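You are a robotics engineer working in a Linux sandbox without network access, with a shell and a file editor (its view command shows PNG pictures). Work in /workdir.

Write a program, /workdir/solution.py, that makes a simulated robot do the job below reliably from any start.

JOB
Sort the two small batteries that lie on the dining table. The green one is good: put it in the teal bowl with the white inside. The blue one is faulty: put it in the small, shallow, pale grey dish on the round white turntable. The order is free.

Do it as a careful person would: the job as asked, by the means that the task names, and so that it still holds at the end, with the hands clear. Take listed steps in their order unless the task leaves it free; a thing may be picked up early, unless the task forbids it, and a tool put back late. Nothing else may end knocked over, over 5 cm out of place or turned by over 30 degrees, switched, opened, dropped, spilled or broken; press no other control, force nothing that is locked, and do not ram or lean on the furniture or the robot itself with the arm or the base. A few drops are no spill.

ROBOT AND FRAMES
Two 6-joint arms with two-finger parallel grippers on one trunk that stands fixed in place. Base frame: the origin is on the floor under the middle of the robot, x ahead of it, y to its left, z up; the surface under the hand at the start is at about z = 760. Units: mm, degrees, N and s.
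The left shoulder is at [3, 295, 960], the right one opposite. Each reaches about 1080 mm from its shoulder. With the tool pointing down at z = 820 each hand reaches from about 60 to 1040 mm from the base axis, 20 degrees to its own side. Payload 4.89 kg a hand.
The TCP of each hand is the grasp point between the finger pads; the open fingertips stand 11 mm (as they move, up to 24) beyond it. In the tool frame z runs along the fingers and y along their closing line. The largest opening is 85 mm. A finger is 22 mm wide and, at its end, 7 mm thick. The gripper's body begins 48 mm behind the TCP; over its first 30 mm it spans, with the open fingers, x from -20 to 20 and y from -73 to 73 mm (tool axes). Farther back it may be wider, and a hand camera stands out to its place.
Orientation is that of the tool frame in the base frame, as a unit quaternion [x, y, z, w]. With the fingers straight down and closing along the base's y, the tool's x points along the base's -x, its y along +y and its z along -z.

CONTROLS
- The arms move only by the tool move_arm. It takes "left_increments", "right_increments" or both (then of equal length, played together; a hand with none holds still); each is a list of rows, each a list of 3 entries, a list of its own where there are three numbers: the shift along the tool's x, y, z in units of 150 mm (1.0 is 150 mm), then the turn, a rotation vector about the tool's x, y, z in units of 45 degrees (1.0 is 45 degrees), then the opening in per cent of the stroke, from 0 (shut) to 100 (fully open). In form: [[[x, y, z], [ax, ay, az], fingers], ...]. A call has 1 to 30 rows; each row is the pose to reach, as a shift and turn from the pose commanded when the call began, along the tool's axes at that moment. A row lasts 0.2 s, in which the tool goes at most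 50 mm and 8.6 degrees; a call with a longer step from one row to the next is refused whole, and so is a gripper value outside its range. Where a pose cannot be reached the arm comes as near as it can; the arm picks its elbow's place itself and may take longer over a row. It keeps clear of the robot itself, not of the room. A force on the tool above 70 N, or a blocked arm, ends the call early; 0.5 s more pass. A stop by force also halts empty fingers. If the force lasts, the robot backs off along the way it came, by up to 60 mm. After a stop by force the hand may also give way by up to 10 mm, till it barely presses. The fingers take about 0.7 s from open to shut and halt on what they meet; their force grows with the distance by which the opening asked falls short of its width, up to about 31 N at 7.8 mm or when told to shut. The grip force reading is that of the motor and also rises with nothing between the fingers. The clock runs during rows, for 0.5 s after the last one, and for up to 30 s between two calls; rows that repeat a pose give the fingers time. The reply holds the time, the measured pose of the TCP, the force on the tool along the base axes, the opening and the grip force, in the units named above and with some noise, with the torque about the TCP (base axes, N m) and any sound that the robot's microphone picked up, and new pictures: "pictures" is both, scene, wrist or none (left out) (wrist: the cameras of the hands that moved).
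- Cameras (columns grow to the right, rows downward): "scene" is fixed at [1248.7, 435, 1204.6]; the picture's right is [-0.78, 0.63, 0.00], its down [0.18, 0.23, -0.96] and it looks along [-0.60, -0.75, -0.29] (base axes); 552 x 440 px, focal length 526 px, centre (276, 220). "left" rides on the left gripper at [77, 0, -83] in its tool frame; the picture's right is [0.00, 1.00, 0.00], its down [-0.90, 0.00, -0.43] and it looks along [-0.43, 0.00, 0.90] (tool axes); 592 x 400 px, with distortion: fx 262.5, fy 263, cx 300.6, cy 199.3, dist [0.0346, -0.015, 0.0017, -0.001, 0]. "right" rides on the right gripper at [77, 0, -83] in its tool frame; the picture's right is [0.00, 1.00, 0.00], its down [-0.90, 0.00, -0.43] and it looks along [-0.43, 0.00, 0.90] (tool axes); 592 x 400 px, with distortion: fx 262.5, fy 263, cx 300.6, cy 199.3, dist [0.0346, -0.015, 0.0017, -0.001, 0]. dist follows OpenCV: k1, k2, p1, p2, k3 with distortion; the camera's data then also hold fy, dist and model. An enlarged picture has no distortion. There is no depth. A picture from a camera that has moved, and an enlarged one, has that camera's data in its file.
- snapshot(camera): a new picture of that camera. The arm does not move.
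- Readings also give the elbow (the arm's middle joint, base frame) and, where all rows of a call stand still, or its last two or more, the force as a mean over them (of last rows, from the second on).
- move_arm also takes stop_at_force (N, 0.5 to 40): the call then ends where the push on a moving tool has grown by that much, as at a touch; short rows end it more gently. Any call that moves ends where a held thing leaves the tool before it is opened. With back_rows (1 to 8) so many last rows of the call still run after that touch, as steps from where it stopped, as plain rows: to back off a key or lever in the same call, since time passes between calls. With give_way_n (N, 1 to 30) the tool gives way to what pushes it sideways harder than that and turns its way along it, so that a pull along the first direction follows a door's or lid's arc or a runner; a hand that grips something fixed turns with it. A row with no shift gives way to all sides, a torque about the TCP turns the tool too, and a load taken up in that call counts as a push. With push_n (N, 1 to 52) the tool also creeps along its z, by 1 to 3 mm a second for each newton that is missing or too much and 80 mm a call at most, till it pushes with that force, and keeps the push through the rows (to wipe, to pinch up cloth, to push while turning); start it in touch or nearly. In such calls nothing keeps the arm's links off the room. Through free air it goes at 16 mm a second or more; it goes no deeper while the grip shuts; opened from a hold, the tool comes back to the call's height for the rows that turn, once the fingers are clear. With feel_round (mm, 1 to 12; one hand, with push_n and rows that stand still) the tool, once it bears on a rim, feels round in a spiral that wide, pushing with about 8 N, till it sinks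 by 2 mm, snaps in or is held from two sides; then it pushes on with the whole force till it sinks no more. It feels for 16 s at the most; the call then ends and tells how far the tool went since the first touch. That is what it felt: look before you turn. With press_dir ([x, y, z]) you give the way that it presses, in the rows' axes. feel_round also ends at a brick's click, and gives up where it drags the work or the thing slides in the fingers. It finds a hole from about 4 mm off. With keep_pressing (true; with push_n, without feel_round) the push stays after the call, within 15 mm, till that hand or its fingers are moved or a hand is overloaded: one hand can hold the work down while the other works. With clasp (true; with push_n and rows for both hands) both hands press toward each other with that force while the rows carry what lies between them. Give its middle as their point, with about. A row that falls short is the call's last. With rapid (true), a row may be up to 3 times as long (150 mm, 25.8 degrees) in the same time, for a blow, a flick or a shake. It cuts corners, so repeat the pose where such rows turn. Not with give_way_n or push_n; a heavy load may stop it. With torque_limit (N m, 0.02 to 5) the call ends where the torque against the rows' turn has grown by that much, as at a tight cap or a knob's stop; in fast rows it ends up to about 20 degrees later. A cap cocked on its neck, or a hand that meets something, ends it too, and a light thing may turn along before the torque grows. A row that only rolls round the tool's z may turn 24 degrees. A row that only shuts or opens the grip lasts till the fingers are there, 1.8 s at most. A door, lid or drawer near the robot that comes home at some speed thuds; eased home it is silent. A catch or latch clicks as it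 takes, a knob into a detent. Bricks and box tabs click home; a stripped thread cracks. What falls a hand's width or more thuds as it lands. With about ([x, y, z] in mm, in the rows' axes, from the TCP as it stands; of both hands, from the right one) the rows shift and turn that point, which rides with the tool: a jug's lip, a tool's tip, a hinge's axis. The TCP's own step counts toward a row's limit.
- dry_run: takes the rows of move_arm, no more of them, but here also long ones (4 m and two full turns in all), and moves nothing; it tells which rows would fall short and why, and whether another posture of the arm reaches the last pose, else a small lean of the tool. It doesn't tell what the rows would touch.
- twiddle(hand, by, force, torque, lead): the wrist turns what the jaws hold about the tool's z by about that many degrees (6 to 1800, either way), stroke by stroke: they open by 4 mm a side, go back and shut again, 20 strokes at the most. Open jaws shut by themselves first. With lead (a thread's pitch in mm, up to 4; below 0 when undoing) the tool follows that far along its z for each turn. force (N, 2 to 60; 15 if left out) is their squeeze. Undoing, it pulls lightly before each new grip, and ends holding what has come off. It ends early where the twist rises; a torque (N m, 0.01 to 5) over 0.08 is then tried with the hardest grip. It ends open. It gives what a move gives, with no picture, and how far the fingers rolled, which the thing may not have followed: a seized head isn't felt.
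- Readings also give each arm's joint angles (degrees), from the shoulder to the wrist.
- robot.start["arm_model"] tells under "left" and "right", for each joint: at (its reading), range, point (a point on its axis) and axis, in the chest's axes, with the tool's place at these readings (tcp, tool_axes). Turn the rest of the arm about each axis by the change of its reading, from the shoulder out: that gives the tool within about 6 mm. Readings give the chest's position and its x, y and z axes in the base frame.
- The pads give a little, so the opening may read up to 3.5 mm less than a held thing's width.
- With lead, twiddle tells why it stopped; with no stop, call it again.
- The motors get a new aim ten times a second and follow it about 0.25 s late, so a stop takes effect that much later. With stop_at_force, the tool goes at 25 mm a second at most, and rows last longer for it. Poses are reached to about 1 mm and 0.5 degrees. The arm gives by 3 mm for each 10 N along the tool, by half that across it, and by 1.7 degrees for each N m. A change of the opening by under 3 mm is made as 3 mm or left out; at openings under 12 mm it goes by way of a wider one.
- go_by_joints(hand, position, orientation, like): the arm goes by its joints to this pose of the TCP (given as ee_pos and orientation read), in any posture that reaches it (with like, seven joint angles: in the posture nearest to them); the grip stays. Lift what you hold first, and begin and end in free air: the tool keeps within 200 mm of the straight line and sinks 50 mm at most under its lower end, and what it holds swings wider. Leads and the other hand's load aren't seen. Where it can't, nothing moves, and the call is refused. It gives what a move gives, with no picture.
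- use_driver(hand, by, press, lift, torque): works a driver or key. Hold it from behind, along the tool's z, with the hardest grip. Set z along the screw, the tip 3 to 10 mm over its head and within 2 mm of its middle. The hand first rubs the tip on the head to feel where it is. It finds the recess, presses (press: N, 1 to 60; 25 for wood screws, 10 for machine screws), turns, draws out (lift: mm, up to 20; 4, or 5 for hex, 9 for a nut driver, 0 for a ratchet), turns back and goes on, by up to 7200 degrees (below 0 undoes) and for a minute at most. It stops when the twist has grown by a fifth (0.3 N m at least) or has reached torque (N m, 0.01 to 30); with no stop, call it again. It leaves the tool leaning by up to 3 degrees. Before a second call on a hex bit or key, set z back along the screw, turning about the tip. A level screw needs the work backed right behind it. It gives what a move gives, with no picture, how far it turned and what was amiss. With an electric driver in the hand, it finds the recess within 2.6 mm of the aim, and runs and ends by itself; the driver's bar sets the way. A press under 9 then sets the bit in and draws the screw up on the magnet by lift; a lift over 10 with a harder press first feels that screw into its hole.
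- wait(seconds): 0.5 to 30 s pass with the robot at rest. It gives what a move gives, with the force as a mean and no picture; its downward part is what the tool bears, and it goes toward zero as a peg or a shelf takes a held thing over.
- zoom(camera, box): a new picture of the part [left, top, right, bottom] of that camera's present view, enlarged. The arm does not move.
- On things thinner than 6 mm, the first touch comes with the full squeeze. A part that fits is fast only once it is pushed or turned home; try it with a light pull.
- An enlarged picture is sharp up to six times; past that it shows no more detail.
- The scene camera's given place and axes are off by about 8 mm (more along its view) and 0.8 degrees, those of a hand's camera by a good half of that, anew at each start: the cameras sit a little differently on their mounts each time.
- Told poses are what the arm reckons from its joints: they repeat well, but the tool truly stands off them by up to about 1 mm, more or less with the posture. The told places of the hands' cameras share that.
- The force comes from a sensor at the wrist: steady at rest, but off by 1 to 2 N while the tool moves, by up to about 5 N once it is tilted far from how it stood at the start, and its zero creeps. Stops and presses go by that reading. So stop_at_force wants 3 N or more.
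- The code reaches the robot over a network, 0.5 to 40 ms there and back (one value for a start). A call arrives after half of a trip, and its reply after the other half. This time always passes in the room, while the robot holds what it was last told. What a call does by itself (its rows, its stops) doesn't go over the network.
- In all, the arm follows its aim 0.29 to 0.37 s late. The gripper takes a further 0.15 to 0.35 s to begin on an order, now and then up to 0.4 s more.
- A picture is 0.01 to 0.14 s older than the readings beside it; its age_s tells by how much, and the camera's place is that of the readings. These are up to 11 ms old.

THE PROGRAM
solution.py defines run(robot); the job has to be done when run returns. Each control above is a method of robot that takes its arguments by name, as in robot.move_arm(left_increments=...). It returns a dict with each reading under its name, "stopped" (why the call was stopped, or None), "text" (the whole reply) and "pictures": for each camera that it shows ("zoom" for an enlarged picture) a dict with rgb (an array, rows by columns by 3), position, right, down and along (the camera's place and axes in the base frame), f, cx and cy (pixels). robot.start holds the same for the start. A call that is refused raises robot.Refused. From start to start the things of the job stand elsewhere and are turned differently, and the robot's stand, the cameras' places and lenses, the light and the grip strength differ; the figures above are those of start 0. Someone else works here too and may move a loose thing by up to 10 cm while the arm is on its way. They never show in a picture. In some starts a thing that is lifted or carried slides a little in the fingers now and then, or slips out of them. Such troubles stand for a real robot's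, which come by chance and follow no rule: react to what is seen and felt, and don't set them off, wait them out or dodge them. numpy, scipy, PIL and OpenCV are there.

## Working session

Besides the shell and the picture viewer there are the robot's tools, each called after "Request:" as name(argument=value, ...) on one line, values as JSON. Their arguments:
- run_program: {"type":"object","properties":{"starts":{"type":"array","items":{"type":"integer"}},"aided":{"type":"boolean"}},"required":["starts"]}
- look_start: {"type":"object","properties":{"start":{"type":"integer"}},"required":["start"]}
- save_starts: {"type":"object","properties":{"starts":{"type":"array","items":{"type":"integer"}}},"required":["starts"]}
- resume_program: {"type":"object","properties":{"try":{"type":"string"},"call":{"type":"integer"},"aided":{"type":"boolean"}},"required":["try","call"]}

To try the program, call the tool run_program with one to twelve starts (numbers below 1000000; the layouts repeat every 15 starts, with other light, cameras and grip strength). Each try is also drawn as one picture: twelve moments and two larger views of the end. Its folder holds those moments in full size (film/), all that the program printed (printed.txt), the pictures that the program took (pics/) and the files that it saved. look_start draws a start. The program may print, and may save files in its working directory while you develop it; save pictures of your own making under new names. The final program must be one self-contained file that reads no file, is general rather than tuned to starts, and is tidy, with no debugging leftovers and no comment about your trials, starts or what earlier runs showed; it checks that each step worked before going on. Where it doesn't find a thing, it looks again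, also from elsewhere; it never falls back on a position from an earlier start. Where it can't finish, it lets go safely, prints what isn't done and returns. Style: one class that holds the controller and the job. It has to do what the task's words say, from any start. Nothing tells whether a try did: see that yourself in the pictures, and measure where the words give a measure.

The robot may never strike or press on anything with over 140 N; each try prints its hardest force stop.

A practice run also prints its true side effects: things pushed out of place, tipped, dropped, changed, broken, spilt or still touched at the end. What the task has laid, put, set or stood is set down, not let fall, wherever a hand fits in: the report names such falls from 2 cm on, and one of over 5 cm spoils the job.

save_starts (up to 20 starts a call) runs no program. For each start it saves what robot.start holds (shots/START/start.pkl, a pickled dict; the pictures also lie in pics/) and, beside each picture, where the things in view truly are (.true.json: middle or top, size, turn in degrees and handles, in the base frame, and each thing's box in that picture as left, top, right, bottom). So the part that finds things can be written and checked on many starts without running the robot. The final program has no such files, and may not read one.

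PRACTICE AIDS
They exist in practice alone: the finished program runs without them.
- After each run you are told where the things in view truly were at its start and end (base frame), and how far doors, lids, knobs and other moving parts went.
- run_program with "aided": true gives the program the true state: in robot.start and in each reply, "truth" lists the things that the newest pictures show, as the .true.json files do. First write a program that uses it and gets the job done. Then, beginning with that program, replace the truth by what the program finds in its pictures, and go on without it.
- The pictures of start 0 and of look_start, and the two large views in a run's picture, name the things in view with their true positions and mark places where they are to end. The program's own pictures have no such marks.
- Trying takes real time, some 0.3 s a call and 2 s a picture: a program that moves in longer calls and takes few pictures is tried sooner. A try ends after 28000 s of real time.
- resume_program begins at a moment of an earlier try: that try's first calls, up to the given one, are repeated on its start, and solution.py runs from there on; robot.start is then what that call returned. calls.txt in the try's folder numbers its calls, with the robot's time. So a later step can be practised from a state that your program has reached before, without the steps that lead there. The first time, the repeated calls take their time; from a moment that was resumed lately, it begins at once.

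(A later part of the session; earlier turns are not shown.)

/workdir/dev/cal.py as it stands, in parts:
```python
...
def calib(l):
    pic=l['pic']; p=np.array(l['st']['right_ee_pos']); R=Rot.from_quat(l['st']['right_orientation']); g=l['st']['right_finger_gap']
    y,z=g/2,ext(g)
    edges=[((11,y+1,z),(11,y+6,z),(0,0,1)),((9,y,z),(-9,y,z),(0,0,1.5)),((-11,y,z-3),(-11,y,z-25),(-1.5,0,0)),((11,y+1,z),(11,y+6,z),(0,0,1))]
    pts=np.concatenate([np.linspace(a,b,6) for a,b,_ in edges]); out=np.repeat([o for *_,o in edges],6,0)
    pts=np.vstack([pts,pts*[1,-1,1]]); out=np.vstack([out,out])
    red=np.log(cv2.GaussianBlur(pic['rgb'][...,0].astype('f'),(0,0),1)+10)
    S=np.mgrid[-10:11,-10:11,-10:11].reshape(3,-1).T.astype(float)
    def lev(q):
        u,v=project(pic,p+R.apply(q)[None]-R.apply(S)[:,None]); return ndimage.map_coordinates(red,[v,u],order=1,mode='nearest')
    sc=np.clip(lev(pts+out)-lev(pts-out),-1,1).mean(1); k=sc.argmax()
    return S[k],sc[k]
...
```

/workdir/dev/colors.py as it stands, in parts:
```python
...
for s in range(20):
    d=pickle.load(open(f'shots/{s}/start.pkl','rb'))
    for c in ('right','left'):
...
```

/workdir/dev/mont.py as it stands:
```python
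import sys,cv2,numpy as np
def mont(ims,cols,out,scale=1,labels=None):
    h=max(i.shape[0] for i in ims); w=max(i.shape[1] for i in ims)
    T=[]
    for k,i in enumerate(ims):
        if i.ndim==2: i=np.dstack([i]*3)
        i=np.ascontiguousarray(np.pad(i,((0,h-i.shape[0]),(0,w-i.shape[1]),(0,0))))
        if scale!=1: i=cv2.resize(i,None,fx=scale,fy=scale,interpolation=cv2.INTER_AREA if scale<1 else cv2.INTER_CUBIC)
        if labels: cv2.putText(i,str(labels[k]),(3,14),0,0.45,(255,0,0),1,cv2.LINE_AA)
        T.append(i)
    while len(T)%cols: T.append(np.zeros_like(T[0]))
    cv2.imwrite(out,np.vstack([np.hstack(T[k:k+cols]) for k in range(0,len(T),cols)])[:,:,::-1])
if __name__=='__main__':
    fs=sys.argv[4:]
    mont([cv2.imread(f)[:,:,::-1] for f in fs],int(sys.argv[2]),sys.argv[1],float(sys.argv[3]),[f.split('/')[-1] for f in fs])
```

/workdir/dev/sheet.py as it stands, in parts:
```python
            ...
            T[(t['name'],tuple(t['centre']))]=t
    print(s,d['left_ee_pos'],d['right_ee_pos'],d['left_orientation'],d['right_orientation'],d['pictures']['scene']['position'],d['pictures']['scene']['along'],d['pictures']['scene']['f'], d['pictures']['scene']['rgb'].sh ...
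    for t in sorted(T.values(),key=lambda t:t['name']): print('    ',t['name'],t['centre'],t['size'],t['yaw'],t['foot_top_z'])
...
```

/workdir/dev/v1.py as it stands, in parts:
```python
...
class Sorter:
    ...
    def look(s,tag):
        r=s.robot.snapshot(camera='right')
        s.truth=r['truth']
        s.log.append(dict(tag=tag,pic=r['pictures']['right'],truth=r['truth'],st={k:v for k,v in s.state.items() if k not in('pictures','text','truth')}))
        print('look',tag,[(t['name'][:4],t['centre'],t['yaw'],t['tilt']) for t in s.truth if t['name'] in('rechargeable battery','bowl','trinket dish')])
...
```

View /workdir/dev/m.png

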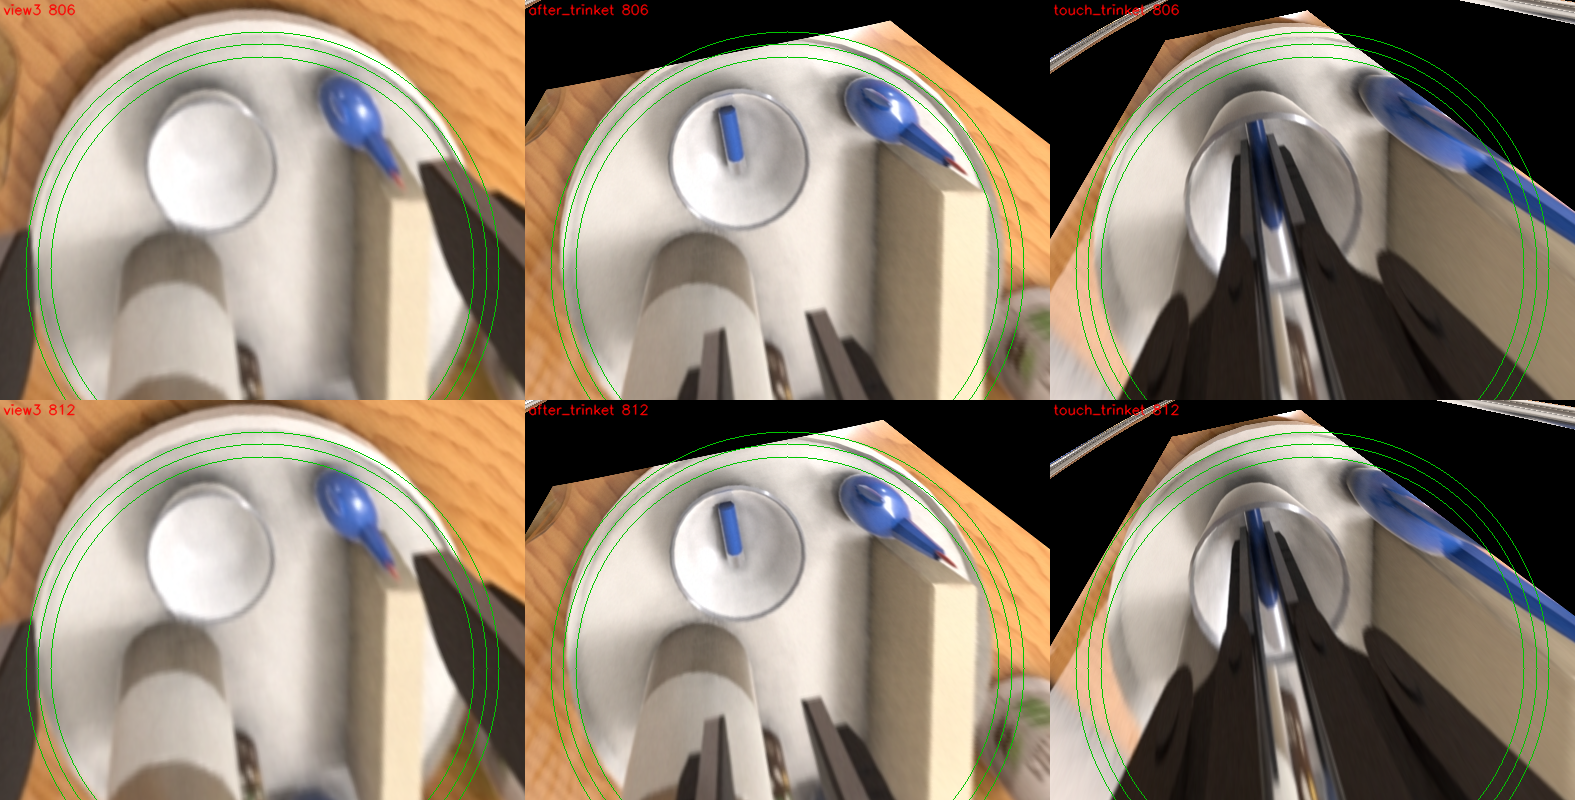

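```bash
cd /workdir; cat > dev/main.py <<'E'
"""Sorts two batteries: the green one into the teal bowl, the blue one into the dish on the turntable.

The right arm does the work and its hand camera does the looking.
Lengths are in mm and angles in degrees, in the base frame unless said otherwise.
"""
from itertools import product
from types import SimpleNamespace

import cv2
import numpy as np
from scipy.ndimage import map_coordinates
from scipy.signal import fftconvolve
from scipy.spatial.transform import Rotation

UP = np.array([0.0, 0.0, 1.0])
TABLE_Z = 760.0
TRAVEL_Z = TABLE_Z + 140        # at this TCP height the hand and its load pass over the tableware
GOALS = {"green": "bowl", "blue": "dish"}

BATTERY_LENGTH, BATTERY_RADIUS, CAP_LENGTH = 49.0, 6.8, 10.0

# Round things: radius and height of the edge that is looked for, and their outline as
# (radius, height) pairs; floor is the height on which a battery rests in or on them.
ROUND_THINGS = {
    "turntable": SimpleNamespace(radius=190, edge=25, floor=34, outline=((190, 20), (190, 32), (188, 44))),
    "bowl": SimpleNamespace(radius=58.5, edge=61, floor=4, outline=((44, 16), (54, 32), (59, 46), (62, 61))),
    "dish": SimpleNamespace(radius=48, edge=66, floor=38, outline=((37, 46), (45, 56), (50, 66))),
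}

STROKE = 85.0
PAD_HALF_WIDTH = 11.0
GRASP_DEPTH = 18.0              # a held battery's middle lies this far beyond the TCP
ROW_SECONDS, ROW_SHIFT, ROW_TURN, MAX_ROWS = 0.2, 150.0, 45.0, 30

# Poses from which the camera surveys the table: x, y, height over the table, lean.
VIEWPOINTS = ((560, -220, 330, 0), (720, -200, 290, 0), (850, -240, 250, 15), (460, -150, 290, 0),
              (620, -370, 330, 0), (700, -40, 330, 0), (810, -360, 290, 10), (830, -90, 290, 15))


class BatterySorter:
    """Finds, picks and sets down the batteries, and checks each step by sight and touch."""

    def __init__(self, robot):
        self.robot = robot
        self.state = robot.start
        self.opening = STROKE               # the right gripper's commanded gap
        self.camera_shift = np.zeros(3)     # the hand camera's mounting error, tool frame
        self.seen = {}                      # the latest sighting of each thing
        self.spots = {}                     # where on the table each battery was first seen
        self.held = None                    # the grasp by which a battery is held
        model = robot.start["arm_model"]["right"]
        self.arm_base = np.add(robot.start["chest position"], model["point"][0])

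    # ---------------------------------------------------------------- geometry

    @staticmethod
    def heading(yaw):
        return np.array([np.cos(np.radians(yaw)), np.sin(np.radians(yaw)), 0.0])

    @staticmethod
    def distance(a, b):
        """The level distance between two points."""
        return np.hypot(a[0] - b[0], a[1] - b[1])

    @staticmethod
    def attitude(yaw, lean=0.0):
        """Fingers down and closing across the heading yaw, their tips leaning toward it by lean."""
        return Rotation.from_euler("ZY", [yaw, 180 - lean], degrees=True)

    def bearing(self, point):
        """The heading of a point as seen from the right arm's base."""
        return np.degrees(np.arctan2(point[1] - self.arm_base[1], point[0] - self.arm_base[0]))

    @staticmethod
    def fingertip(gap):
        """How far the fingertips stand beyond the TCP; they swing on an arc as they close."""
        return np.sqrt(57.0 ** 2 - ((gap - 13) / 2) ** 2) - 32.7

    def finger_boxes(self, gap):
        """Both fingers with their links, as (low corner, high corner) boxes in the tool frame."""
        tip, y = self.fingertip(gap), gap / 2
        boxes = np.array([((-11, y, tip - 8), (11, y + 7, tip)),
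                          ((-11, y, tip - 40), (11, y + 14, tip - 8)),
                          ((-14, y, tip - 55), (14, y + 32, tip - 40)),
                          ((-20, 0.6 * y, tip - 75), (20, 0.6 * y + 46, tip - 55)),
                          ((-20, 0, -78), (20, max(67, y + 32), tip - 75))])
        return np.concatenate([boxes, np.sort(boxes * (1, -1, 1), axis=1)])

    # ---------------------------------------------------------------- motion

    def pose(self, hand="right"):
        return (np.array(self.state[f"{hand}_ee_pos"]),
                Rotation.from_quat(self.state[f"{hand}_orientation"]))

    def row(self, position, attitude, hand="right", share=1.0):
        """The row that takes a hand a share of the way from its present pose to another."""
        here, facing = self.pose(hand)
        shift = facing.inv().apply(position - here) / ROW_SHIFT
        turn = (facing.inv() * attitude).as_rotvec(degrees=True) / ROW_TURN
        gap = self.opening if hand == "right" else STROKE
        return [(share * shift).tolist(), (share * turn).tolist(), 100 * gap / STROKE]

    def move(self, position, attitude=None, speed=160.0, hand="right", **options):
        """Goes in a straight line; tells whether the hand arrived without being stopped."""
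        position = np.asarray(position, float)
        attitude = self.pose(hand)[1] if attitude is None else attitude
        for _ in range(10):
            here, facing = self.pose(hand)
            count = int(np.ceil(max(np.linalg.norm(position - here) / (speed * ROW_SECONDS),
                                    np.degrees((facing.inv() * attitude).magnitude()) / 7.5, 1)))
            shares = np.minimum(np.arange(1, count + 2) / count, 1.0)[:MAX_ROWS]
            rows = [self.row(position, attitude, hand, share) for share in shares]
            self.state = self.robot.move_arm(**{f"{hand}_increments": rows}, **options)
            if self.state["stopped"] or count <= MAX_ROWS:
                break
        return not self.state["stopped"] and np.linalg.norm(self.pose(hand)[0] - position) < 6

    def rise(self, z=TRAVEL_Z):
        x, y, height = self.pose()[0]
        return height > z - 3 or self.move((x, y, z), speed=90)

    def travel(self, position, attitude):
        """Goes to a pose by way of the travel height, feeling its way where it comes down below it."""
        x, y, z = position
        return (self.rise() and self.move((x, y, max(z, TRAVEL_Z)), attitude)
                and (z >= TRAVEL_Z or self.move(position, attitude, speed=25, stop_at_force=5)))

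    def touch_down(self, position, attitude):
        """Lowers the hand till it touches something; tells how far above position, or None."""
        self.move(position + 8 * UP, attitude, speed=22, stop_at_force=4)
        self.move(position - 15 * UP, attitude, speed=9, stop_at_force=3)
        return self.pose()[0][2] - position[2] if self.state["stopped"] else None

    def set_gap(self, gap):
        self.opening = gap
        self.state = self.robot.move_arm(right_increments=[[[0, 0, 0], [0, 0, 0], 100 * gap / STROKE]])

    def holding(self):
        """Whether the shut fingers still stand a battery's width (or length) apart."""
        return self.held is not None and abs(self.state["right_finger_gap"] - self.held.width) < 5

    def in_reach(self, position, attitude):
        """Whether the hand gets to a pose and to the travel height over it, with some stretch to spare."""
        spare = 8 * self.heading(self.bearing(position))
        over = np.array([position[0], position[1], TRAVEL_Z])
        rows = [self.row(point + spare, attitude) for point in (over, position)]
        return "every row is in reach" in self.robot.dry_run(right_increments=rows)["text"]

    def park_left_arm(self):
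        """Takes the idle hand up and to its own side, out of the right arm's way."""
        x, y, z = self.pose("left")[0]
        height = max(z, TABLE_Z + 460)
        return self.move((x, y, height), hand="left") and self.move((480, 330, height), hand="left")

    # ---------------------------------------------------------------- the camera

    def picture(self):
        """A new picture, with its colour measures and a mask of what the hand leaves in view."""
        view = SimpleNamespace(**self.robot.snapshot(camera="right")["pictures"]["right"])
        tcp, facing = self.pose()
        view.position = view.position + facing.apply(self.camera_shift)
        view.axes = np.array([view.right, view.down, view.along])
        red, green, blue = cv2.split(cv2.GaussianBlur(view.rgb.astype(np.float32), (0, 0), 0.7) + 8)
        top = np.maximum(np.maximum(red, green), blue)
        view.tint = {"green": (green - np.maximum(red, blue)) / top,
                     "blue": (blue - np.maximum(red, green)) / top,
                     "teal": (np.minimum(green, blue) - red - abs(green - blue)) / top}
        view.chroma = 1 - np.minimum(np.minimum(red, green), blue) / top
        view.light = np.log(top)
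        hidden = np.zeros(top.shape, np.uint8)
        for box in self.finger_boxes(self.state["right_finger_gap"]):
            corners = tcp + facing.apply(list(product(*box.T)))
            outline = cv2.convexHull(np.int32(self.project(view, corners, distort=False)).T.copy())
            cv2.fillConvexPoly(hidden, outline, 1)
        hidden[[0, -1]] = hidden[:, [0, -1]] = 1
        view.clear = np.float32(cv2.dilate(hidden, np.ones((7, 7))) == 0)
        return view

    @staticmethod
    def project(view, points, distort=True):
        """The columns and rows at which points appear."""
        x, y, depth = np.moveaxis((points - view.position) @ view.axes.T, -1, 0)
        x, y = x / np.maximum(depth, 1), y / np.maximum(depth, 1)
        if distort:
            k1, k2, p1, p2, k3 = view.dist
            r2 = np.minimum(x * x + y * y, 2.5)
            gain = 1 + r2 * (k1 + r2 * (k2 + r2 * k3)) + 2 * (p1 * y + p2 * x).clip(-0.1, 0.1)
            x, y = x * gain + p2 * r2, y * gain + p1 * r2
        return view.cx + view.f * x, view.cy + view.fy * y

    @staticmethod
    def unproject(view, pixels, z):
        """The points at height z that the pixels (column, row) show."""
        matrix = np.array([[view.f, 0, view.cx], [0, view.fy, view.cy], [0, 0, 1]])
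        flat = cv2.undistortPoints(np.float64(pixels).reshape(-1, 1, 2), matrix, view.dist)[:, 0]
        rays = np.column_stack([flat, np.ones(len(flat))]) @ view.axes
        return view.position + rays * (z - view.position[2]) / np.minimum(rays[:, 2:], -0.05)

    def sample(self, view, image, points):
        columns, rows = self.project(view, points)
        return map_coordinates(image, [rows, columns], order=1, mode="nearest")

    def calibrate_camera(self):
        """Finds how the camera sits on its mount from where the dark fingertips show against the table."""
        view = self.picture()
        tcp, facing = self.pose()
        gap = self.state["right_finger_gap"]
        y, z = gap / 2, self.fingertip(gap)
        edges = (((11, y + 1, z), (11, y + 6, z), (0, 0, 1)),
                 ((9, y, z), (-9, y, z), (0, 0, 1.5)),
                 ((-11, y, z - 3), (-11, y, z - 25), (-1.5, 0, 0)))
        points = np.concatenate([np.linspace(a, b, 8) * (1, side, 1) for side in (1, -1) for a, b, _ in edges])
        outward = np.repeat([normal for _, _, normal in edges * 2], 8, axis=0)
        shifts = np.array(list(product(range(-11, 12), repeat=3)), float)
        outside, inside = (self.sample(view, view.light, tcp + facing.apply(points + sign * outward)
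                                       - facing.apply(shifts)[:, None]) for sign in (1, -1))
        contrast = (outside - inside).clip(-1, 1).mean(axis=1)
        if contrast.max() > 0.25:
            self.camera_shift += shifts[contrast.argmax()]
        return contrast.max() > 0.25

    # ---------------------------------------------------------------- finding things

    def find_round(self, view, name):
        """Finds a round thing by the share of its rim that shows as a circular edge in a map from above."""
        shape = ROUND_THINGS[name]
        cell = shape.radius / 36
        x, y = np.mgrid[300:1400:cell, -750:250:cell]
        columns, rows = np.float32(self.project(view, np.dstack([x, y, np.full_like(x, TABLE_Z + shape.edge)])))

        def mapped(image):
            return cv2.remap(np.float32(image), columns, rows, cv2.INTER_LINEAR)

        grey = view.chroma < 0.36
        if name == "bowl":
            level, contrast = view.tint["teal"], 0.04
            likely = cv2.dilate(np.uint8(level > 0.1), np.ones((7, 7)))
        elif name == "dish":
            level, contrast, likely = view.light, 0.02, cv2.erode(np.uint8(grey), np.ones((3, 3)))
        else:
            level, contrast, likely = view.chroma, 0.05, 1
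        clear = mapped(view.clear)
        along_x, along_y = np.gradient(cv2.GaussianBlur(mapped(level), (0, 0), 0.7))
        slope = along_x + 1j * along_y
        edges = np.exp(2j * np.angle(slope)) * np.minimum(abs(slope) / contrast, 1) * mapped(view.clear * likely)

        offset = np.add.outer(np.arange(-42, 43), 1j * np.arange(-42, 43))
        ring = np.exp(-0.5 * ((abs(offset) - 36) / 1.3) ** 2)
        ring /= ring.sum()
        votes = fftconvolve(edges, ring * np.exp(-2j * np.angle(offset)), "same").real
        score = votes / np.maximum(fftconvolve(clear, ring, "same"), 0.5)
        disc = np.float32(abs(offset) < 32)
        pale = fftconvolve(mapped(view.clear * grey), disc, "same") / np.maximum(fftconvolve(clear, disc, "same"), 200)
        score[pale < 0.6] = 0
        best = np.unravel_index(score.argmax(), score.shape)
        self.dbg = score, best
        if score[best] < 0.42:
            return None
        return SimpleNamespace(centre=np.array([x[best], y[best], TABLE_Z + shape.floor + BATTERY_RADIUS]))

    def support(self, view, pixel):
        """On what a battery that shows at a pixel lies, and the height of its axis there."""
        for name in ("bowl", "dish", "turntable"):
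            if name in self.seen:
                shape, centre = ROUND_THINGS[name], self.seen[name].centre
                levels = (centre[2], TABLE_Z + shape.edge)
                if all(self.distance(self.unproject(view, pixel, z)[0], centre) < shape.radius for z in levels):
                    return name, centre[2]
        return "table", TABLE_Z + BATTERY_RADIUS

    def find_battery(self, view, colour, whole=True):
        """Finds the patch of a colour that has a battery's size and shape (and is wholly in view)."""
        tint = view.tint[colour]
        found = []
        for threshold in (0.15, 0.3):
            mask = cv2.morphologyEx(np.uint8(tint > threshold), cv2.MORPH_CLOSE, np.ones((3, 3)))
            for outline in cv2.findContours(mask, cv2.RETR_EXTERNAL, cv2.CHAIN_APPROX_NONE)[0]:
                if cv2.contourArea(outline) < 30:
                    continue
                patch = cv2.drawContours(np.zeros_like(mask), [outline], 0, 1, cv2.FILLED)
                border = cv2.dilate(patch, np.ones((7, 7))) > cv2.dilate(patch, np.ones((3, 3)))
                if np.median(tint[patch > 0]) < max(0.22, np.median(tint[border]) + 0.15):
                    continue
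                if whole and view.clear[border].mean() < 0.95:
                    continue
                battery = self.measure_battery(view, outline[:, 0])
                if battery:
                    found.append(battery)
            if found:
                break
        return min(found, key=lambda battery: battery.misfit, default=None)

    def measure_battery(self, view, outline):
        """The pose of the battery whose coloured sleeve has this outline, or None if it can't be one."""
        support, z = self.support(view, outline.mean(axis=0))
        points = np.float32(self.unproject(view, outline, z)[:, :2])
        moments = cv2.moments(points)
        yaw = np.degrees(np.arctan2(2 * moments["mu11"], moments["mu20"] - moments["mu02"])) / 2
        axis, side = self.heading(yaw), self.heading(yaw + 90)
        centre = np.array([moments["m10"] / moments["m00"], moments["m01"] / moments["m00"], z])
        length = np.ptp(points @ axis[:2])
        width = moments["m00"] / length
        slant = (centre - view.position) / (view.position[2] - z)
        sleeve = BATTERY_LENGTH - CAP_LENGTH + 1.2 * BATTERY_RADIUS * abs(slant @ axis)
        girth = 1.8 * BATTERY_RADIUS * np.hypot(1, slant @ side)
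        misfit = max(abs(length / sleeve - 1), 0.7 * abs(width / girth - 1))
        if misfit > 0.27 or self.distance(centre, self.arm_base) > 1080:
            return None
        # The metal cap lies beyond the sleeve's greyer end.
        cap = np.array([(length / 2 + a) * axis + b * side for a in (2, 4, 6) for b in (-3, 0, 3)])
        greyer = self.sample(view, view.chroma, centre - cap).mean() - self.sample(view, view.chroma, centre + cap).mean()
        if abs(greyer) > 0.1:
            centre += np.sign(greyer) * axis * CAP_LENGTH / 2
        return SimpleNamespace(centre=centre, yaw=yaw, support=support, misfit=misfit)

    def look(self, whole=True):
        """Takes a picture, notes where things are in it, and returns the names of those it shows."""
        view = self.picture()
        names = set()
        for name in (*ROUND_THINGS, *GOALS):
            thing = self.find_battery(view, name, whole) if name in GOALS else self.find_round(view, name)
            if thing:
                names.add(name)
                self.seen[name] = thing
                if name in GOALS and thing.support == "table":
                    self.spots.setdefault(name, thing.centre)
        return names
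E
cat > dev/evalp.py <<'E'
import pickle,numpy as np,cv2,glob,sys,time,importlib.util,collections
from scipy.spatial.transform import Rotation as Rot
sp=importlib.util.spec_from_file_location('m','/workdir/dev/main.py'); M=importlib.util.module_from_spec(sp); sp.loader.exec_module(M)
START=pickle.load(open('/workdir/shots/0/start.pkl','rb'))
class Fake:
    start=START
    def snapshot(s,camera): return {'pictures':{'right':s.pic}}
def load(S,l): S.robot.pic=l['pic']; S.state=l['st']
TN={'bowl':'bowl','dish':'trinket dish','turntable':'lazy susan turntable'}
if __name__=='__main__':
  res=collections.defaultdict(list); cal=sys.argv[1]=='cal'
  for f in sorted(glob.glob(sys.argv[2])):
    L=pickle.load(open(f,'rb')); S=M.BatterySorter(Fake()); load(S,L[0])
    if cal: S.calibrate_camera()
    dish=[t for l in L for t in l['truth'] if t['name']=='trinket dish'][0]['centre']
    for l in L:
        load(S,l); t0=time.time(); view=S.picture(); tag=l['tag']; R=S.pose()[1]
        for n in M.ROUND_THINGS:
            th=S.find_round(view,n); sc,b=S.dbg; cell=M.ROUND_THINGS[n].radius/36
            c=np.array([300+b[0]*cell,-750+b[1]*cell])
            tr=np.array(dish[:2])+(102,41) if n=='turntable' else np.array([t for t in l['truth'] if t['name']==TN[n]][0]['centre'][:2])
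            X,Y=np.mgrid[300:1400:cell,-750:250:cell]; near=np.hypot(X-tr[0],Y-tr[1])<(30 if n=='turntable' else 15)
            res[tag,n].append((sc[near].max(),sc[np.hypot(X-tr[0],Y-tr[1])>40].max(),*((c-tr) if th else (np.nan,np.nan))))
            if th: S.seen[n]=th
        for n in M.GOALS:
            th=S.find_battery(view,n,whole=not tag.startswith('bottom'))
            if th:
                t=min([t for t in l['truth'] if 'battery' in t['name']],key=lambda t:np.linalg.norm(t['centre']-th.centre))
                e=R.inv().apply((th.centre-t['centre'])*[1,1,0])
                res[tag,n].append((th.misfit,abs((th.yaw-t['yaw']+90)%180-90),e[0],e[1]))
            else: res[tag,n].append((np.nan,)*4)
        dt=time.time()-t0
  import warnings; warnings.simplefilter('ignore')
  for n in (*M.ROUND_THINGS,*M.GOALS):
    print('==',n)
    for (tag,m),v in res.items():
        if m!=n: continue
        v=np.array(v); k=np.isfinite(v[:,2]).sum()
        if k or (n in TN and v[:,:2].max()>.3): print('%-14s %d/%d  a %.2f..%.2f b max %.2f  ex %.1f+-%.1f ey %.1f+-%.1f'%(tag,k,len(v),np.nanmin(v[:,0]),np.nanmax(v[:,0]),np.nanmax(v[:,1]),np.nanmean(v[:,2]),np.nanstd(v[:,2]),np.nanmean(v[:,3]),np.nanstd(v[:,3])))
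  print(dt)
E
python3 dev/evalp.py cal 'runs/004_*/log.pkl'
```

```text
== turntable
view1          8/8  a 0.84..0.92 b max 0.39  ex -3.0+-4.3 ey -1.6+-3.4
view2          8/8  a 0.59..0.79 b max 0.38  ex 3.0+-3.1 ey -0.3+-2.3
view3          8/8  a 0.43..0.57 b max 0.25  ex 1.0+-1.6 ey -1.6+-1.5
hover_green    1/11  a 0.00..0.46 b max 0.27  ex -13.6+-0.0 ey 3.3+-0.0
above_trinket  5/8  a 0.38..0.55 b max 0.30  ex 4.3+-2.6 ey -4.6+-2.4
near_trinket   6/8  a 0.39..0.53 b max 0.30  ex 7.8+-3.6 ey -8.3+-1.5
touch_trinket  5/8  a 0.38..0.51 b max 0.32  ex 7.9+-2.8 ey -13.2+-2.4
open_trinket   3/8  a 0.35..0.47 b max 0.32  ex 7.5+-0.0 ey -12.5+-0.0
after_trinket  4/8  a 0.39..0.48 b max 0.33  ex 3.5+-2.3 ey -4.0+-2.2
== bowl
view1          5/8  a 0.00..0.74 b max 0.04  ex -1.8+-2.1 ey 0.5+-0.5
view2          7/8  a 0.11..0.90 b max 0.03  ex 1.4+-1.1 ey 0.6+-1.1
hover_green    7/11  a 0.24..0.62 b max 0.23  ex 1.4+-1.8 ey 5.0+-2.1
above_bowl     8/8  a 0.55..0.81 b max 0.10  ex -2.5+-0.7 ey -0.5+-0.6
near_bowl      8/8  a 0.58..0.83 b max 0.02  ex -2.5+-0.7 ey -0.1+-0.9
touch_bowl     8/8  a 0.44..0.58 b max 0.01  ex -2.1+-1.2 ey -0.1+-0.9
open_bowl      8/8  a 0.42..0.56 b max 0.02  ex -2.1+-1.2 ey -0.1+-0.9
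after_bowl     8/8  a 0.55..0.86 b max 0.08  ex -2.1+-0.9 ey -0.3+-0.8
hover_blue     8/10  a 0.23..0.86 b max 0.06  ex -2.3+-1.7 ey 3.0+-2.0
end            7/8  a 0.14..0.90 b max 0.05  ex 0.5+-1.5 ey 0.2+-0.8
== dish
view1          8/8  a 0.77..0.84 b max 0.73  ex -7.0+-4.0 ey 1.4+-2.7
view2          8/8  a 0.72..0.80 b max 0.68  ex -5.1+-2.6 ey 1.7+-2.1
view3          8/8  a 0.76..0.81 b max 0.59  ex -4.8+-2.0 ey 0.7+-1.4
hover_green    6/11  a 0.00..0.00 b max 0.57  ex -385.3+-2.5 ey -48.2+-1.5
above_bowl     6/8  a 0.00..0.00 b max 0.55  ex -402.1+-1.9 ey -60.1+-6.2
near_bowl      4/8  a 0.00..0.00 b max 0.49  ex -401.5+-4.6 ey -56.8+-2.4
touch_bowl     7/8  a 0.00..0.00 b max 0.49  ex -405.6+-1.4 ey -64.4+-1.7
open_bowl      1/8  a 0.00..0.00 b max 0.42  ex -407.7+-0.0 ey -63.7+-0.0
after_bowl     8/8  a 0.00..0.00 b max 0.64  ex -397.0+-3.7 ey -61.9+-6.3
hover_blue     4/10  a 0.00..0.00 b max 0.49  ex -403.1+-4.9 ey -44.7+-3.7
above_trinket  8/8  a 0.68..0.80 b max 0.51  ex -6.3+-3.8 ey -1.1+-1.8
near_trinket   8/8  a 0.71..0.79 b max 0.53  ex -6.1+-3.4 ey -1.1+-1.7
touch_trinket  8/8  a 0.47..0.73 b max 0.42  ex -8.0+-6.2 ey 0.7+-1.8
open_trinket   8/8  a 0.50..0.71 b max 0.43  ex -9.6+-5.5 ey 1.2+-1.6
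after_trinket  8/8  a 0.82..0.85 b max 0.60  ex -6.0+-2.5 ey 0.2+-1.7
end            8/8  a 0.00..0.71 b max 0.63  ex -103.0+-165.4 ey -16.6+-29.3
== green
view1          7/8  a 0.14..0.24 b max 1.40  ex 1.3+-2.5 ey -2.4+-1.9
view2          8/8  a 0.08..0.17 b max 1.07  ex 0.6+-1.7 ey -1.5+-1.4
view3          3/8  a 0.09..0.15 b max 1.74  ex 3.1+-1.0 ey 1.2+-2.6
hover_green    11/11  a 0.03..0.07 b max 0.81  ex 0.3+-1.2 ey 0.1+-0.7
low_green      10/10  a 0.01..0.05 b max 0.87  ex -0.8+-2.8 ey 0.6+-0.7
bottom_green   9/9  a 0.01..0.08 b max 0.47  ex 0.9+-1.2 ey 0.5+-0.7
open_bowl      8/8  a 0.06..0.14 b max 1.46  ex 0.3+-2.5 ey 0.7+-0.7
after_bowl     8/8  a 0.03..0.09 b max 0.85  ex 5.0+-0.9 ey 0.4+-0.7
hover_blue     3/10  a 0.10..0.16 b max 2.13  ex 5.3+-0.5 ey -2.6+-0.4
end            5/8  a 0.03..0.14 b max 1.21  ex 7.3+-1.5 ey -1.2+-0.6
== blue
view1          8/8  a 0.05..0.16 b max 0.99  ex 0.7+-1.8 ey -0.9+-1.8
view2          2/8  a 0.02..0.06 b max 0.68  ex 0.3+-0.8 ey -0.1+-0.5
hover_green    4/11  a 0.03..0.05 b max 1.29  ex 0.4+-1.0 ey -0.0+-1.0
low_green      2/10  a 0.03..0.04 b max 1.46  ex -0.2+-1.2 ey 1.1+-1.6
held_green     1/8  a 0.04..0.04 b max 1.53  ex -1.4+-0.0 ey -0.6+-0.0
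above_bowl     6/8  a 0.05..0.15 b max 4.12  ex 0.5+-1.6 ey -0.9+-1.9
near_bowl      5/8  a 0.05..0.14 b max 4.71  ex 0.1+-1.6 ey 0.0+-1.8
after_bowl     6/8  a 0.04..0.15 b max 3.61  ex 0.2+-1.0 ey -0.5+-2.0
hover_blue     10/10  a 0.01..0.14 b max 1.00  ex 0.0+-0.8 ey -0.2+-0.8
low_blue       9/9  a 0.00..0.14 b max 0.92  ex -1.1+-1.3 ey -0.1+-0.9
bottom_blue    8/8  a 0.02..0.15 b max 1.08  ex -1.0+-1.0 ey 0.4+-0.7
open_trinket   6/8  a 0.19..0.24 b max 2.18  ex -7.2+-4.8 ey 0.5+-0.5
after_trinket  8/8  a 0.01..0.17 b max 1.05  ex -4.0+-4.4 ey 0.1+-0.8
end            2/8  a 0.09..0.19 b max 2.32  ex -0.2+-5.9 ey 2.1+-3.5
0.36688685417175293
```

```bash
cd /workdir; cat > dev/t2.py <<'E'
import sys; sys.path.insert(0,'dev')
from evalp import *
from mont import mont
out=[]
for s in range(20):
    d=pickle.load(open(f'shots/{s}/start.pkl','rb'))
    for h in ('right','left'):
        S=M.BatterySorter(Fake()); S.robot.pic=d['pictures'][h]; S.state={k.replace(h,'right'):v for k,v in d.items() if k.startswith(h)}
        ok=S.calibrate_camera(); out.append(S.camera_shift)
        if not ok: print('fail',s,h)
out=np.array(out); print(out.mean(0),out.std(0),out.min(0),out.max(0)); print(np.round(np.cov(out.T),1))
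ims=[];lab=[]
for f in sorted(glob.glob('runs/004_*/log.pkl')):
    L=pickle.load(open(f,'rb')); S=M.BatterySorter(Fake()); load(S,L[0]); S.calibrate_camera()
    for tag,n in (('view1','bowl'),('view1','dish'),('view3','dish'),('above_trinket','dish')):
        l=[l for l in L if l['tag']==tag][0]; load(S,l); v=S.picture(); S.find_round(v,n); sc,b=S.dbg; cell=M.ROUND_THINGS[n].radius/36
        X,Y=np.mgrid[300:1400:cell,-750:250:cell]
        tr=[t for t in l['truth'] if t['name']==TN[n]][0]['centre']
        s2=np.where(np.hypot(X-tr[0],Y-tr[1])>40,sc,0); k=np.unravel_index(s2.argmax(),sc.shape)
        A,B=np.mgrid[-95:95,-95:95]
        u,w=S.project(v,np.dstack([tr[0]+A+(40 if n=='dish' else 0),tr[1]+B,0*A+760+M.ROUND_THINGS[n].edge]))
        im=cv2.remap(v.rgb,u.astype('f'),w.astype('f'),1)
        ims.append(im); lab.append('%.2f %.2f %d %d'%(sc[b],s2[k],X[k]-tr[0],Y[k]-tr[1]))
mont(ims,8,'dev/m.png',1,lab)
E
python3 dev/t2.py
```

```text
[-0.5    0.375  3.025] [3.33166625 2.79004928 3.93374821] [-7. -5. -7.] [ 7.  5. 11.]
[[11.4  2.9 -7.1]
 [ 2.9  8.  -1.5]
 [-7.1 -1.5 15.9]]
```

View /workdir/dev/m.png

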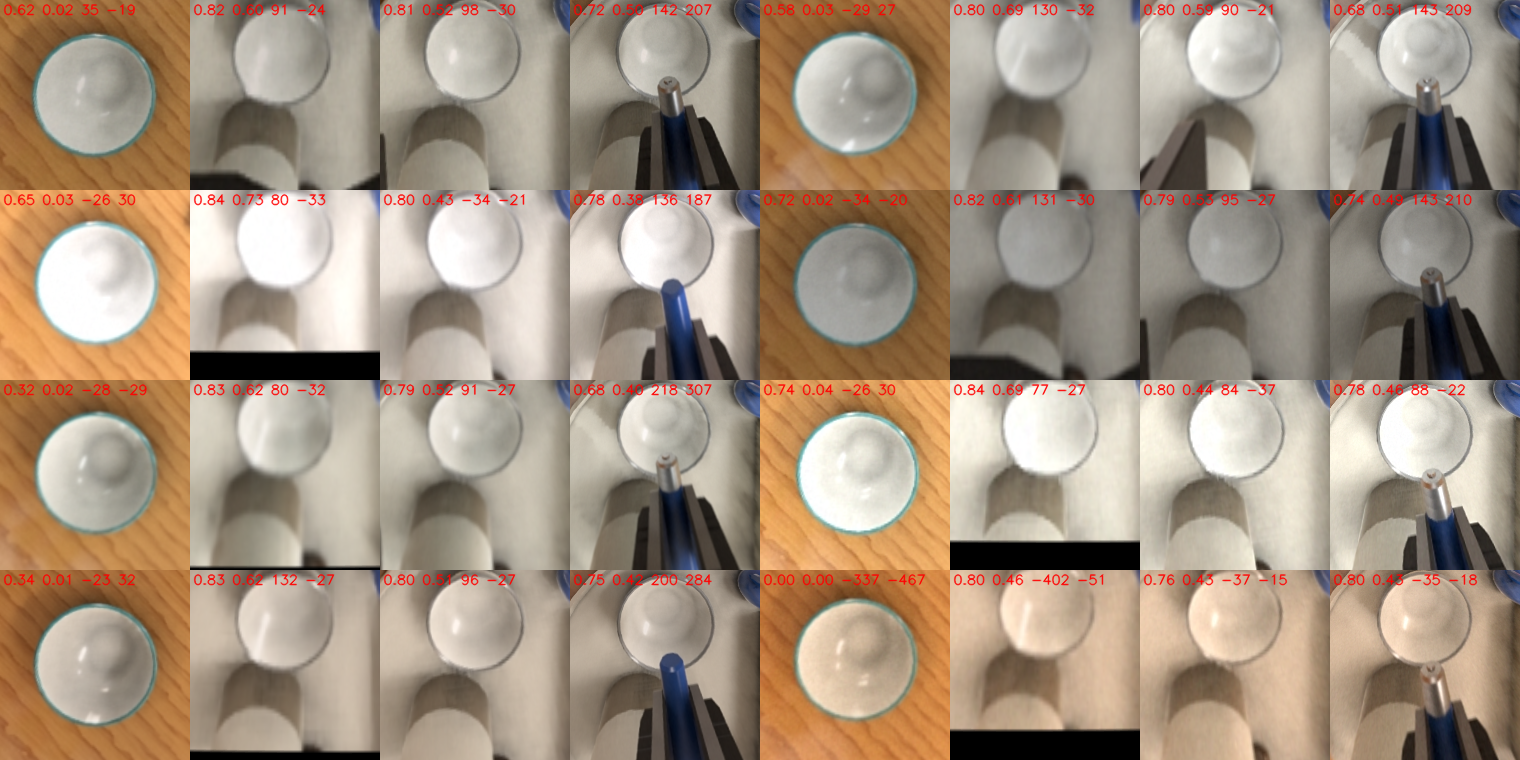

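```bash
cd /workdir; cat > dev/t3.py <<'E'
import sys,json; sys.path.insert(0,'dev')
from evalp import *
rows=[]
for s in range(20):
    d=pickle.load(open(f'shots/{s}/start.pkl','rb'))
    for h in ('right','left'):
        S=M.BatterySorter(Fake()); S.robot.pic=d['pictures'][h]; S.state={k.replace(h,'right'):v for k,v in d.items() if k.startswith(h)}
        S.calibrate_camera(); v=S.picture(); p,R=S.pose()
        def col(P): 
            c=np.array([S.sample(v,v.rgb[...,k].astype('f'),P) for k in range(3)]).T; c=np.median(c,0)+8; return np.log(c[0]/c[1]),np.log(c[2]/c[1]),c[1]
        pad=p+R.apply([(11,sd*(42.5+a),z) for sd in(1,-1) for a in (2.5,3.5,4.5) for z in range(-18,8,2)])
        T=[t for t in json.load(open(f'shots/{s}/pics/000_{h}.true.json'))['things'] if t['name']=='bowl'][0]
        bowl=np.array([(T['centre'][0]+a,T['centre'][1]+b,821) for a in range(-30,31,5) for b in range(0,41,5)])
        wood=np.array([(a,b,760) for a in range(520,760,10) for b in range(-400,0,10)])
        rows.append(col(pad)+col(bowl)+col(wood))
r=np.array(rows); np.set_printoptions(precision=2,suppress=True,linewidth=150)
print('pad rg bg g | bowl | wood'); print(r.mean(0)); print(r.std(0)); print(r.min(0)); print(r.max(0))
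print('bowl-pad',(r[:,3:5]-r[:,:2]).mean(0),(r[:,3:5]-r[:,:2]).std(0),'bowl-wood',(r[:,3:5]-r[:,6:8]).mean(0),(r[:,3:5]-r[:,6:8]).std(0),'wood-pad',(r[:,6:8]-r[:,:2]).std(0))
E
python3 dev/t3.py
```

```text
pad rg bg g | bowl | wood
[  0.04  -0.03 136.99   0.02  -0.06 187.43   0.29  -0.44 159.74]
[ 0.04  0.04 19.24  0.06  0.04 28.91  0.05  0.1  21.44]
[ -0.1   -0.11  80.71  -0.24  -0.16 140.93   0.18  -0.58 119.85]
[  0.11   0.06 180.59   0.12   0.04 238.85   0.38  -0.23 210.15]
bowl-pad [-0.02 -0.03] [0.05 0.02] bowl-wood [-0.28  0.38] [0.07 0.1 ] wood-pad [0.05 0.09]
```

```bash
cd /workdir; python3 - <<'E'
s=open('dev/main.py').read()
s=s.replace("""        self.seen = {}  ""","""        self.white = np.ones(3)             # the hand camera's colour cast
        self.seen = {}  """)
s=s.replace("cv2.split(cv2.GaussianBlur(view.rgb.astype(np.float32), (0, 0), 0.7) + 8)","cv2.split(cv2.GaussianBlur(np.float32(view.rgb / self.white), (0, 0), 0.7) + 8)")
a=s.index("    def calibrate_camera"); b=s.index("    # ---------------------------------------------------------------- finding things")
s=s[:a]+'''    def calibrate_camera(self):
        """Finds the camera's mounting error from where the dark finger pads show against the table,
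        and its colour cast from their grey edges; tells whether the pads were made out."""
        view = self.picture()
        tcp, facing = self.pose()
        gap = self.state["right_finger_gap"]
        y, z = gap / 2, self.fingertip(gap) - 2.5

        def on_both_pads(start, end):
            line = np.linspace(start, end, 8)
            return np.concatenate([line, line * (1, -1, 1)])

        edges = (((11, y + 1, z), (11, y + 6, z), (0, 0, 1)),
                 ((9, y, z), (-9, y, z), (0, 0, 1.5)),
                 ((-11, y, z - 3), (-11, y, z - 25), (-1.5, 0, 0)))
        points = np.concatenate([on_both_pads(start, end) for start, end, _ in edges])
        outward = np.repeat([normal for _, _, normal in edges], 16, axis=0)
        shifts = np.array(list(product(range(-11, 12), repeat=3)), float)
        origins = tcp - facing.apply(shifts)
        outside, inside = (self.sample(view, view.light, origins[:, None] + facing.apply(points + sign * outward))
                           for sign in (1, -1))
        contrast = (outside - inside).clip(-1, 1).mean(axis=1)
        best = contrast.argmax()
        if contrast[best] < 0.25:
            return False
        grey = origins[best] + facing.apply(on_both_pads((11, y + 3.5, z - 3), (11, y + 3.5, z - 25)))
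        white = np.median([self.sample(view, np.float32(layer), grey) for layer in cv2.split(view.rgb)], axis=1)
        self.camera_shift, self.white = shifts[best], (white / white.mean()).clip(0.8, 1.2)
        return True

'''+s[b:]
a=s.index("        grey = view.chroma < 0.36"); b=s.index("        offset = np.add.outer")
s=s[:a]+'''        grey, clear = mapped(view.chroma < 0.3), mapped(view.clear)
        level = mapped({"turntable": view.chroma, "bowl": view.tint["teal"], "dish": view.light}[name])
        level = cv2.GaussianBlur(level, (0, 0), 0.7)
        along_x, along_y = np.gradient(level)
        slope = along_x + 1j * along_y
        if name == "turntable":     # white against wood
            strength = abs(slope) / 0.05
        elif name == "bowl":        # a teal band
            strength = abs(slope) / 0.04 * cv2.dilate(np.uint8(level > 0.06), np.ones((5, 5)))
        else:                       # a thin dark line on white
            depth = cv2.morphologyEx(level, cv2.MORPH_BLACKHAT, cv2.getStructuringElement(cv2.MORPH_ELLIPSE, (7, 7)))
            strength = cv2.dilate(depth, np.ones((3, 3))) / 0.04 * grey
        across = cv2.GaussianBlur(np.dstack([(slope ** 2).real, (slope ** 2).imag]), (0, 0), 1.0) @ (1, 1j)
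        edges = np.exp(1j * np.angle(across)) * np.minimum(strength, 1) * clear

'''+s[b:]
s=s.replace('fftconvolve(mapped(view.clear * grey), disc','fftconvolve(clear * grey, disc')
open('dev/main.py','w').write(s)
E
python3 dev/evalp.py cal 'runs/004_*/log.pkl' | awk '/== green/{exit} {print}'
```

```text
== turntable
view1          8/8  a 0.77..0.91 b max 0.46  ex -4.3+-3.7 ey -0.9+-2.7
view2          8/8  a 0.51..0.76 b max 0.39  ex 3.0+-2.3 ey -0.3+-3.1
view3          6/8  a 0.39..0.48 b max 0.30  ex -1.5+-1.9 ey -3.5+-1.6
hover_green    0/11  a 0.00..0.40 b max 0.33  ex nan+-nan ey nan+-nan
touch_bowl     0/8  a 0.00..0.00 b max 0.30  ex nan+-nan ey nan+-nan
above_trinket  7/8  a 0.41..0.54 b max 0.33  ex 4.3+-7.3 ey -9.3+-4.5
near_trinket   8/8  a 0.42..0.57 b max 0.36  ex 7.6+-1.5 ey -12.8+-2.4
touch_trinket  7/8  a 0.41..0.55 b max 0.37  ex 6.1+-3.7 ey -14.7+-3.1
open_trinket   5/8  a 0.38..0.52 b max 0.37  ex 3.7+-3.4 ey -15.3+-3.1
after_trinket  2/8  a 0.36..0.46 b max 0.38  ex 7.5+-0.0 ey -12.5+-0.0
== bowl
view1          8/8  a 0.80..0.88 b max 0.11  ex -0.3+-1.6 ey -1.6+-1.7
view2          8/8  a 0.88..0.91 b max 0.10  ex 1.0+-2.2 ey -0.5+-0.9
hover_green    8/11  a 0.25..0.67 b max 0.27  ex 1.2+-2.0 ey 0.1+-1.6
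above_bowl     8/8  a 0.85..0.88 b max 0.14  ex -1.9+-1.1 ey -0.5+-0.6
near_bowl      8/8  a 0.87..0.92 b max 0.14  ex -1.9+-1.1 ey -0.3+-0.8
touch_bowl     8/8  a 0.79..0.86 b max 0.03  ex -2.9+-0.9 ey -0.5+-0.6
open_bowl      8/8  a 0.75..0.80 b max 0.04  ex -2.9+-0.9 ey -0.5+-0.6
after_bowl     8/8  a 0.89..0.94 b max 0.11  ex -1.5+-1.2 ey -0.5+-0.9
hover_blue     9/10  a 0.36..0.90 b max 0.21  ex -1.2+-2.4 ey 1.3+-3.2
low_blue       0/9  a 0.00..0.32 b max 0.22  ex nan+-nan ey nan+-nan
above_trinket  0/8  a 0.00..0.00 b max 0.39  ex nan+-nan ey nan+-nan
near_trinket   0/8  a 0.00..0.00 b max 0.35  ex nan+-nan ey nan+-nan
after_trinket  1/8  a 0.00..0.00 b max 0.45  ex 626.6+-0.0 ey 376.4+-0.0
end            8/8  a 0.86..0.91 b max 0.12  ex 0.1+-2.4 ey -1.0+-1.3
== dish
view1          8/8  a 0.42..0.62 b max 0.52  ex -59.1+-88.7 ey -116.4+-198.8
view2          8/8  a 0.45..0.66 b max 0.54  ex 19.5+-68.0 ey 36.2+-99.6
view3          8/8  a 0.63..0.78 b max 0.42  ex -4.6+-2.8 ey -2.6+-1.1
hover_green    0/11  a 0.00..0.00 b max 0.38  ex nan+-nan ey nan+-nan
above_bowl     0/8  a 0.00..0.00 b max 0.41  ex nan+-nan ey nan+-nan
near_bowl      2/8  a 0.00..0.00 b max 0.49  ex -396.3+-2.0 ey -53.0+-0.0
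touch_bowl     1/8  a 0.00..0.00 b max 0.45  ex -407.3+-0.0 ey -61.7+-0.0
open_bowl      1/8  a 0.00..0.00 b max 0.43  ex -406.0+-0.0 ey -63.0+-0.0
after_bowl     0/8  a 0.00..0.00 b max 0.41  ex nan+-nan ey nan+-nan
hover_blue     1/10  a 0.00..0.00 b max 0.45  ex -394.0+-0.0 ey -48.3+-0.0
above_trinket  8/8  a 0.69..0.84 b max 0.52  ex -4.1+-1.8 ey -2.1+-1.1
near_trinket   8/8  a 0.77..0.84 b max 0.41  ex -4.3+-1.3 ey -1.9+-0.9
touch_trinket  8/8  a 0.64..0.75 b max 0.44  ex -1.3+-1.3 ey -1.1+-1.0
open_trinket   8/8  a 0.55..0.73 b max 0.39  ex -4.3+-2.9 ey -0.5+-0.8
after_trinket  8/8  a 0.84..0.91 b max 0.52  ex -3.3+-1.5 ey -2.3+-1.0
end            7/8  a 0.00..0.63 b max 0.45  ex -62.1+-133.6 ey -11.0+-24.6
```

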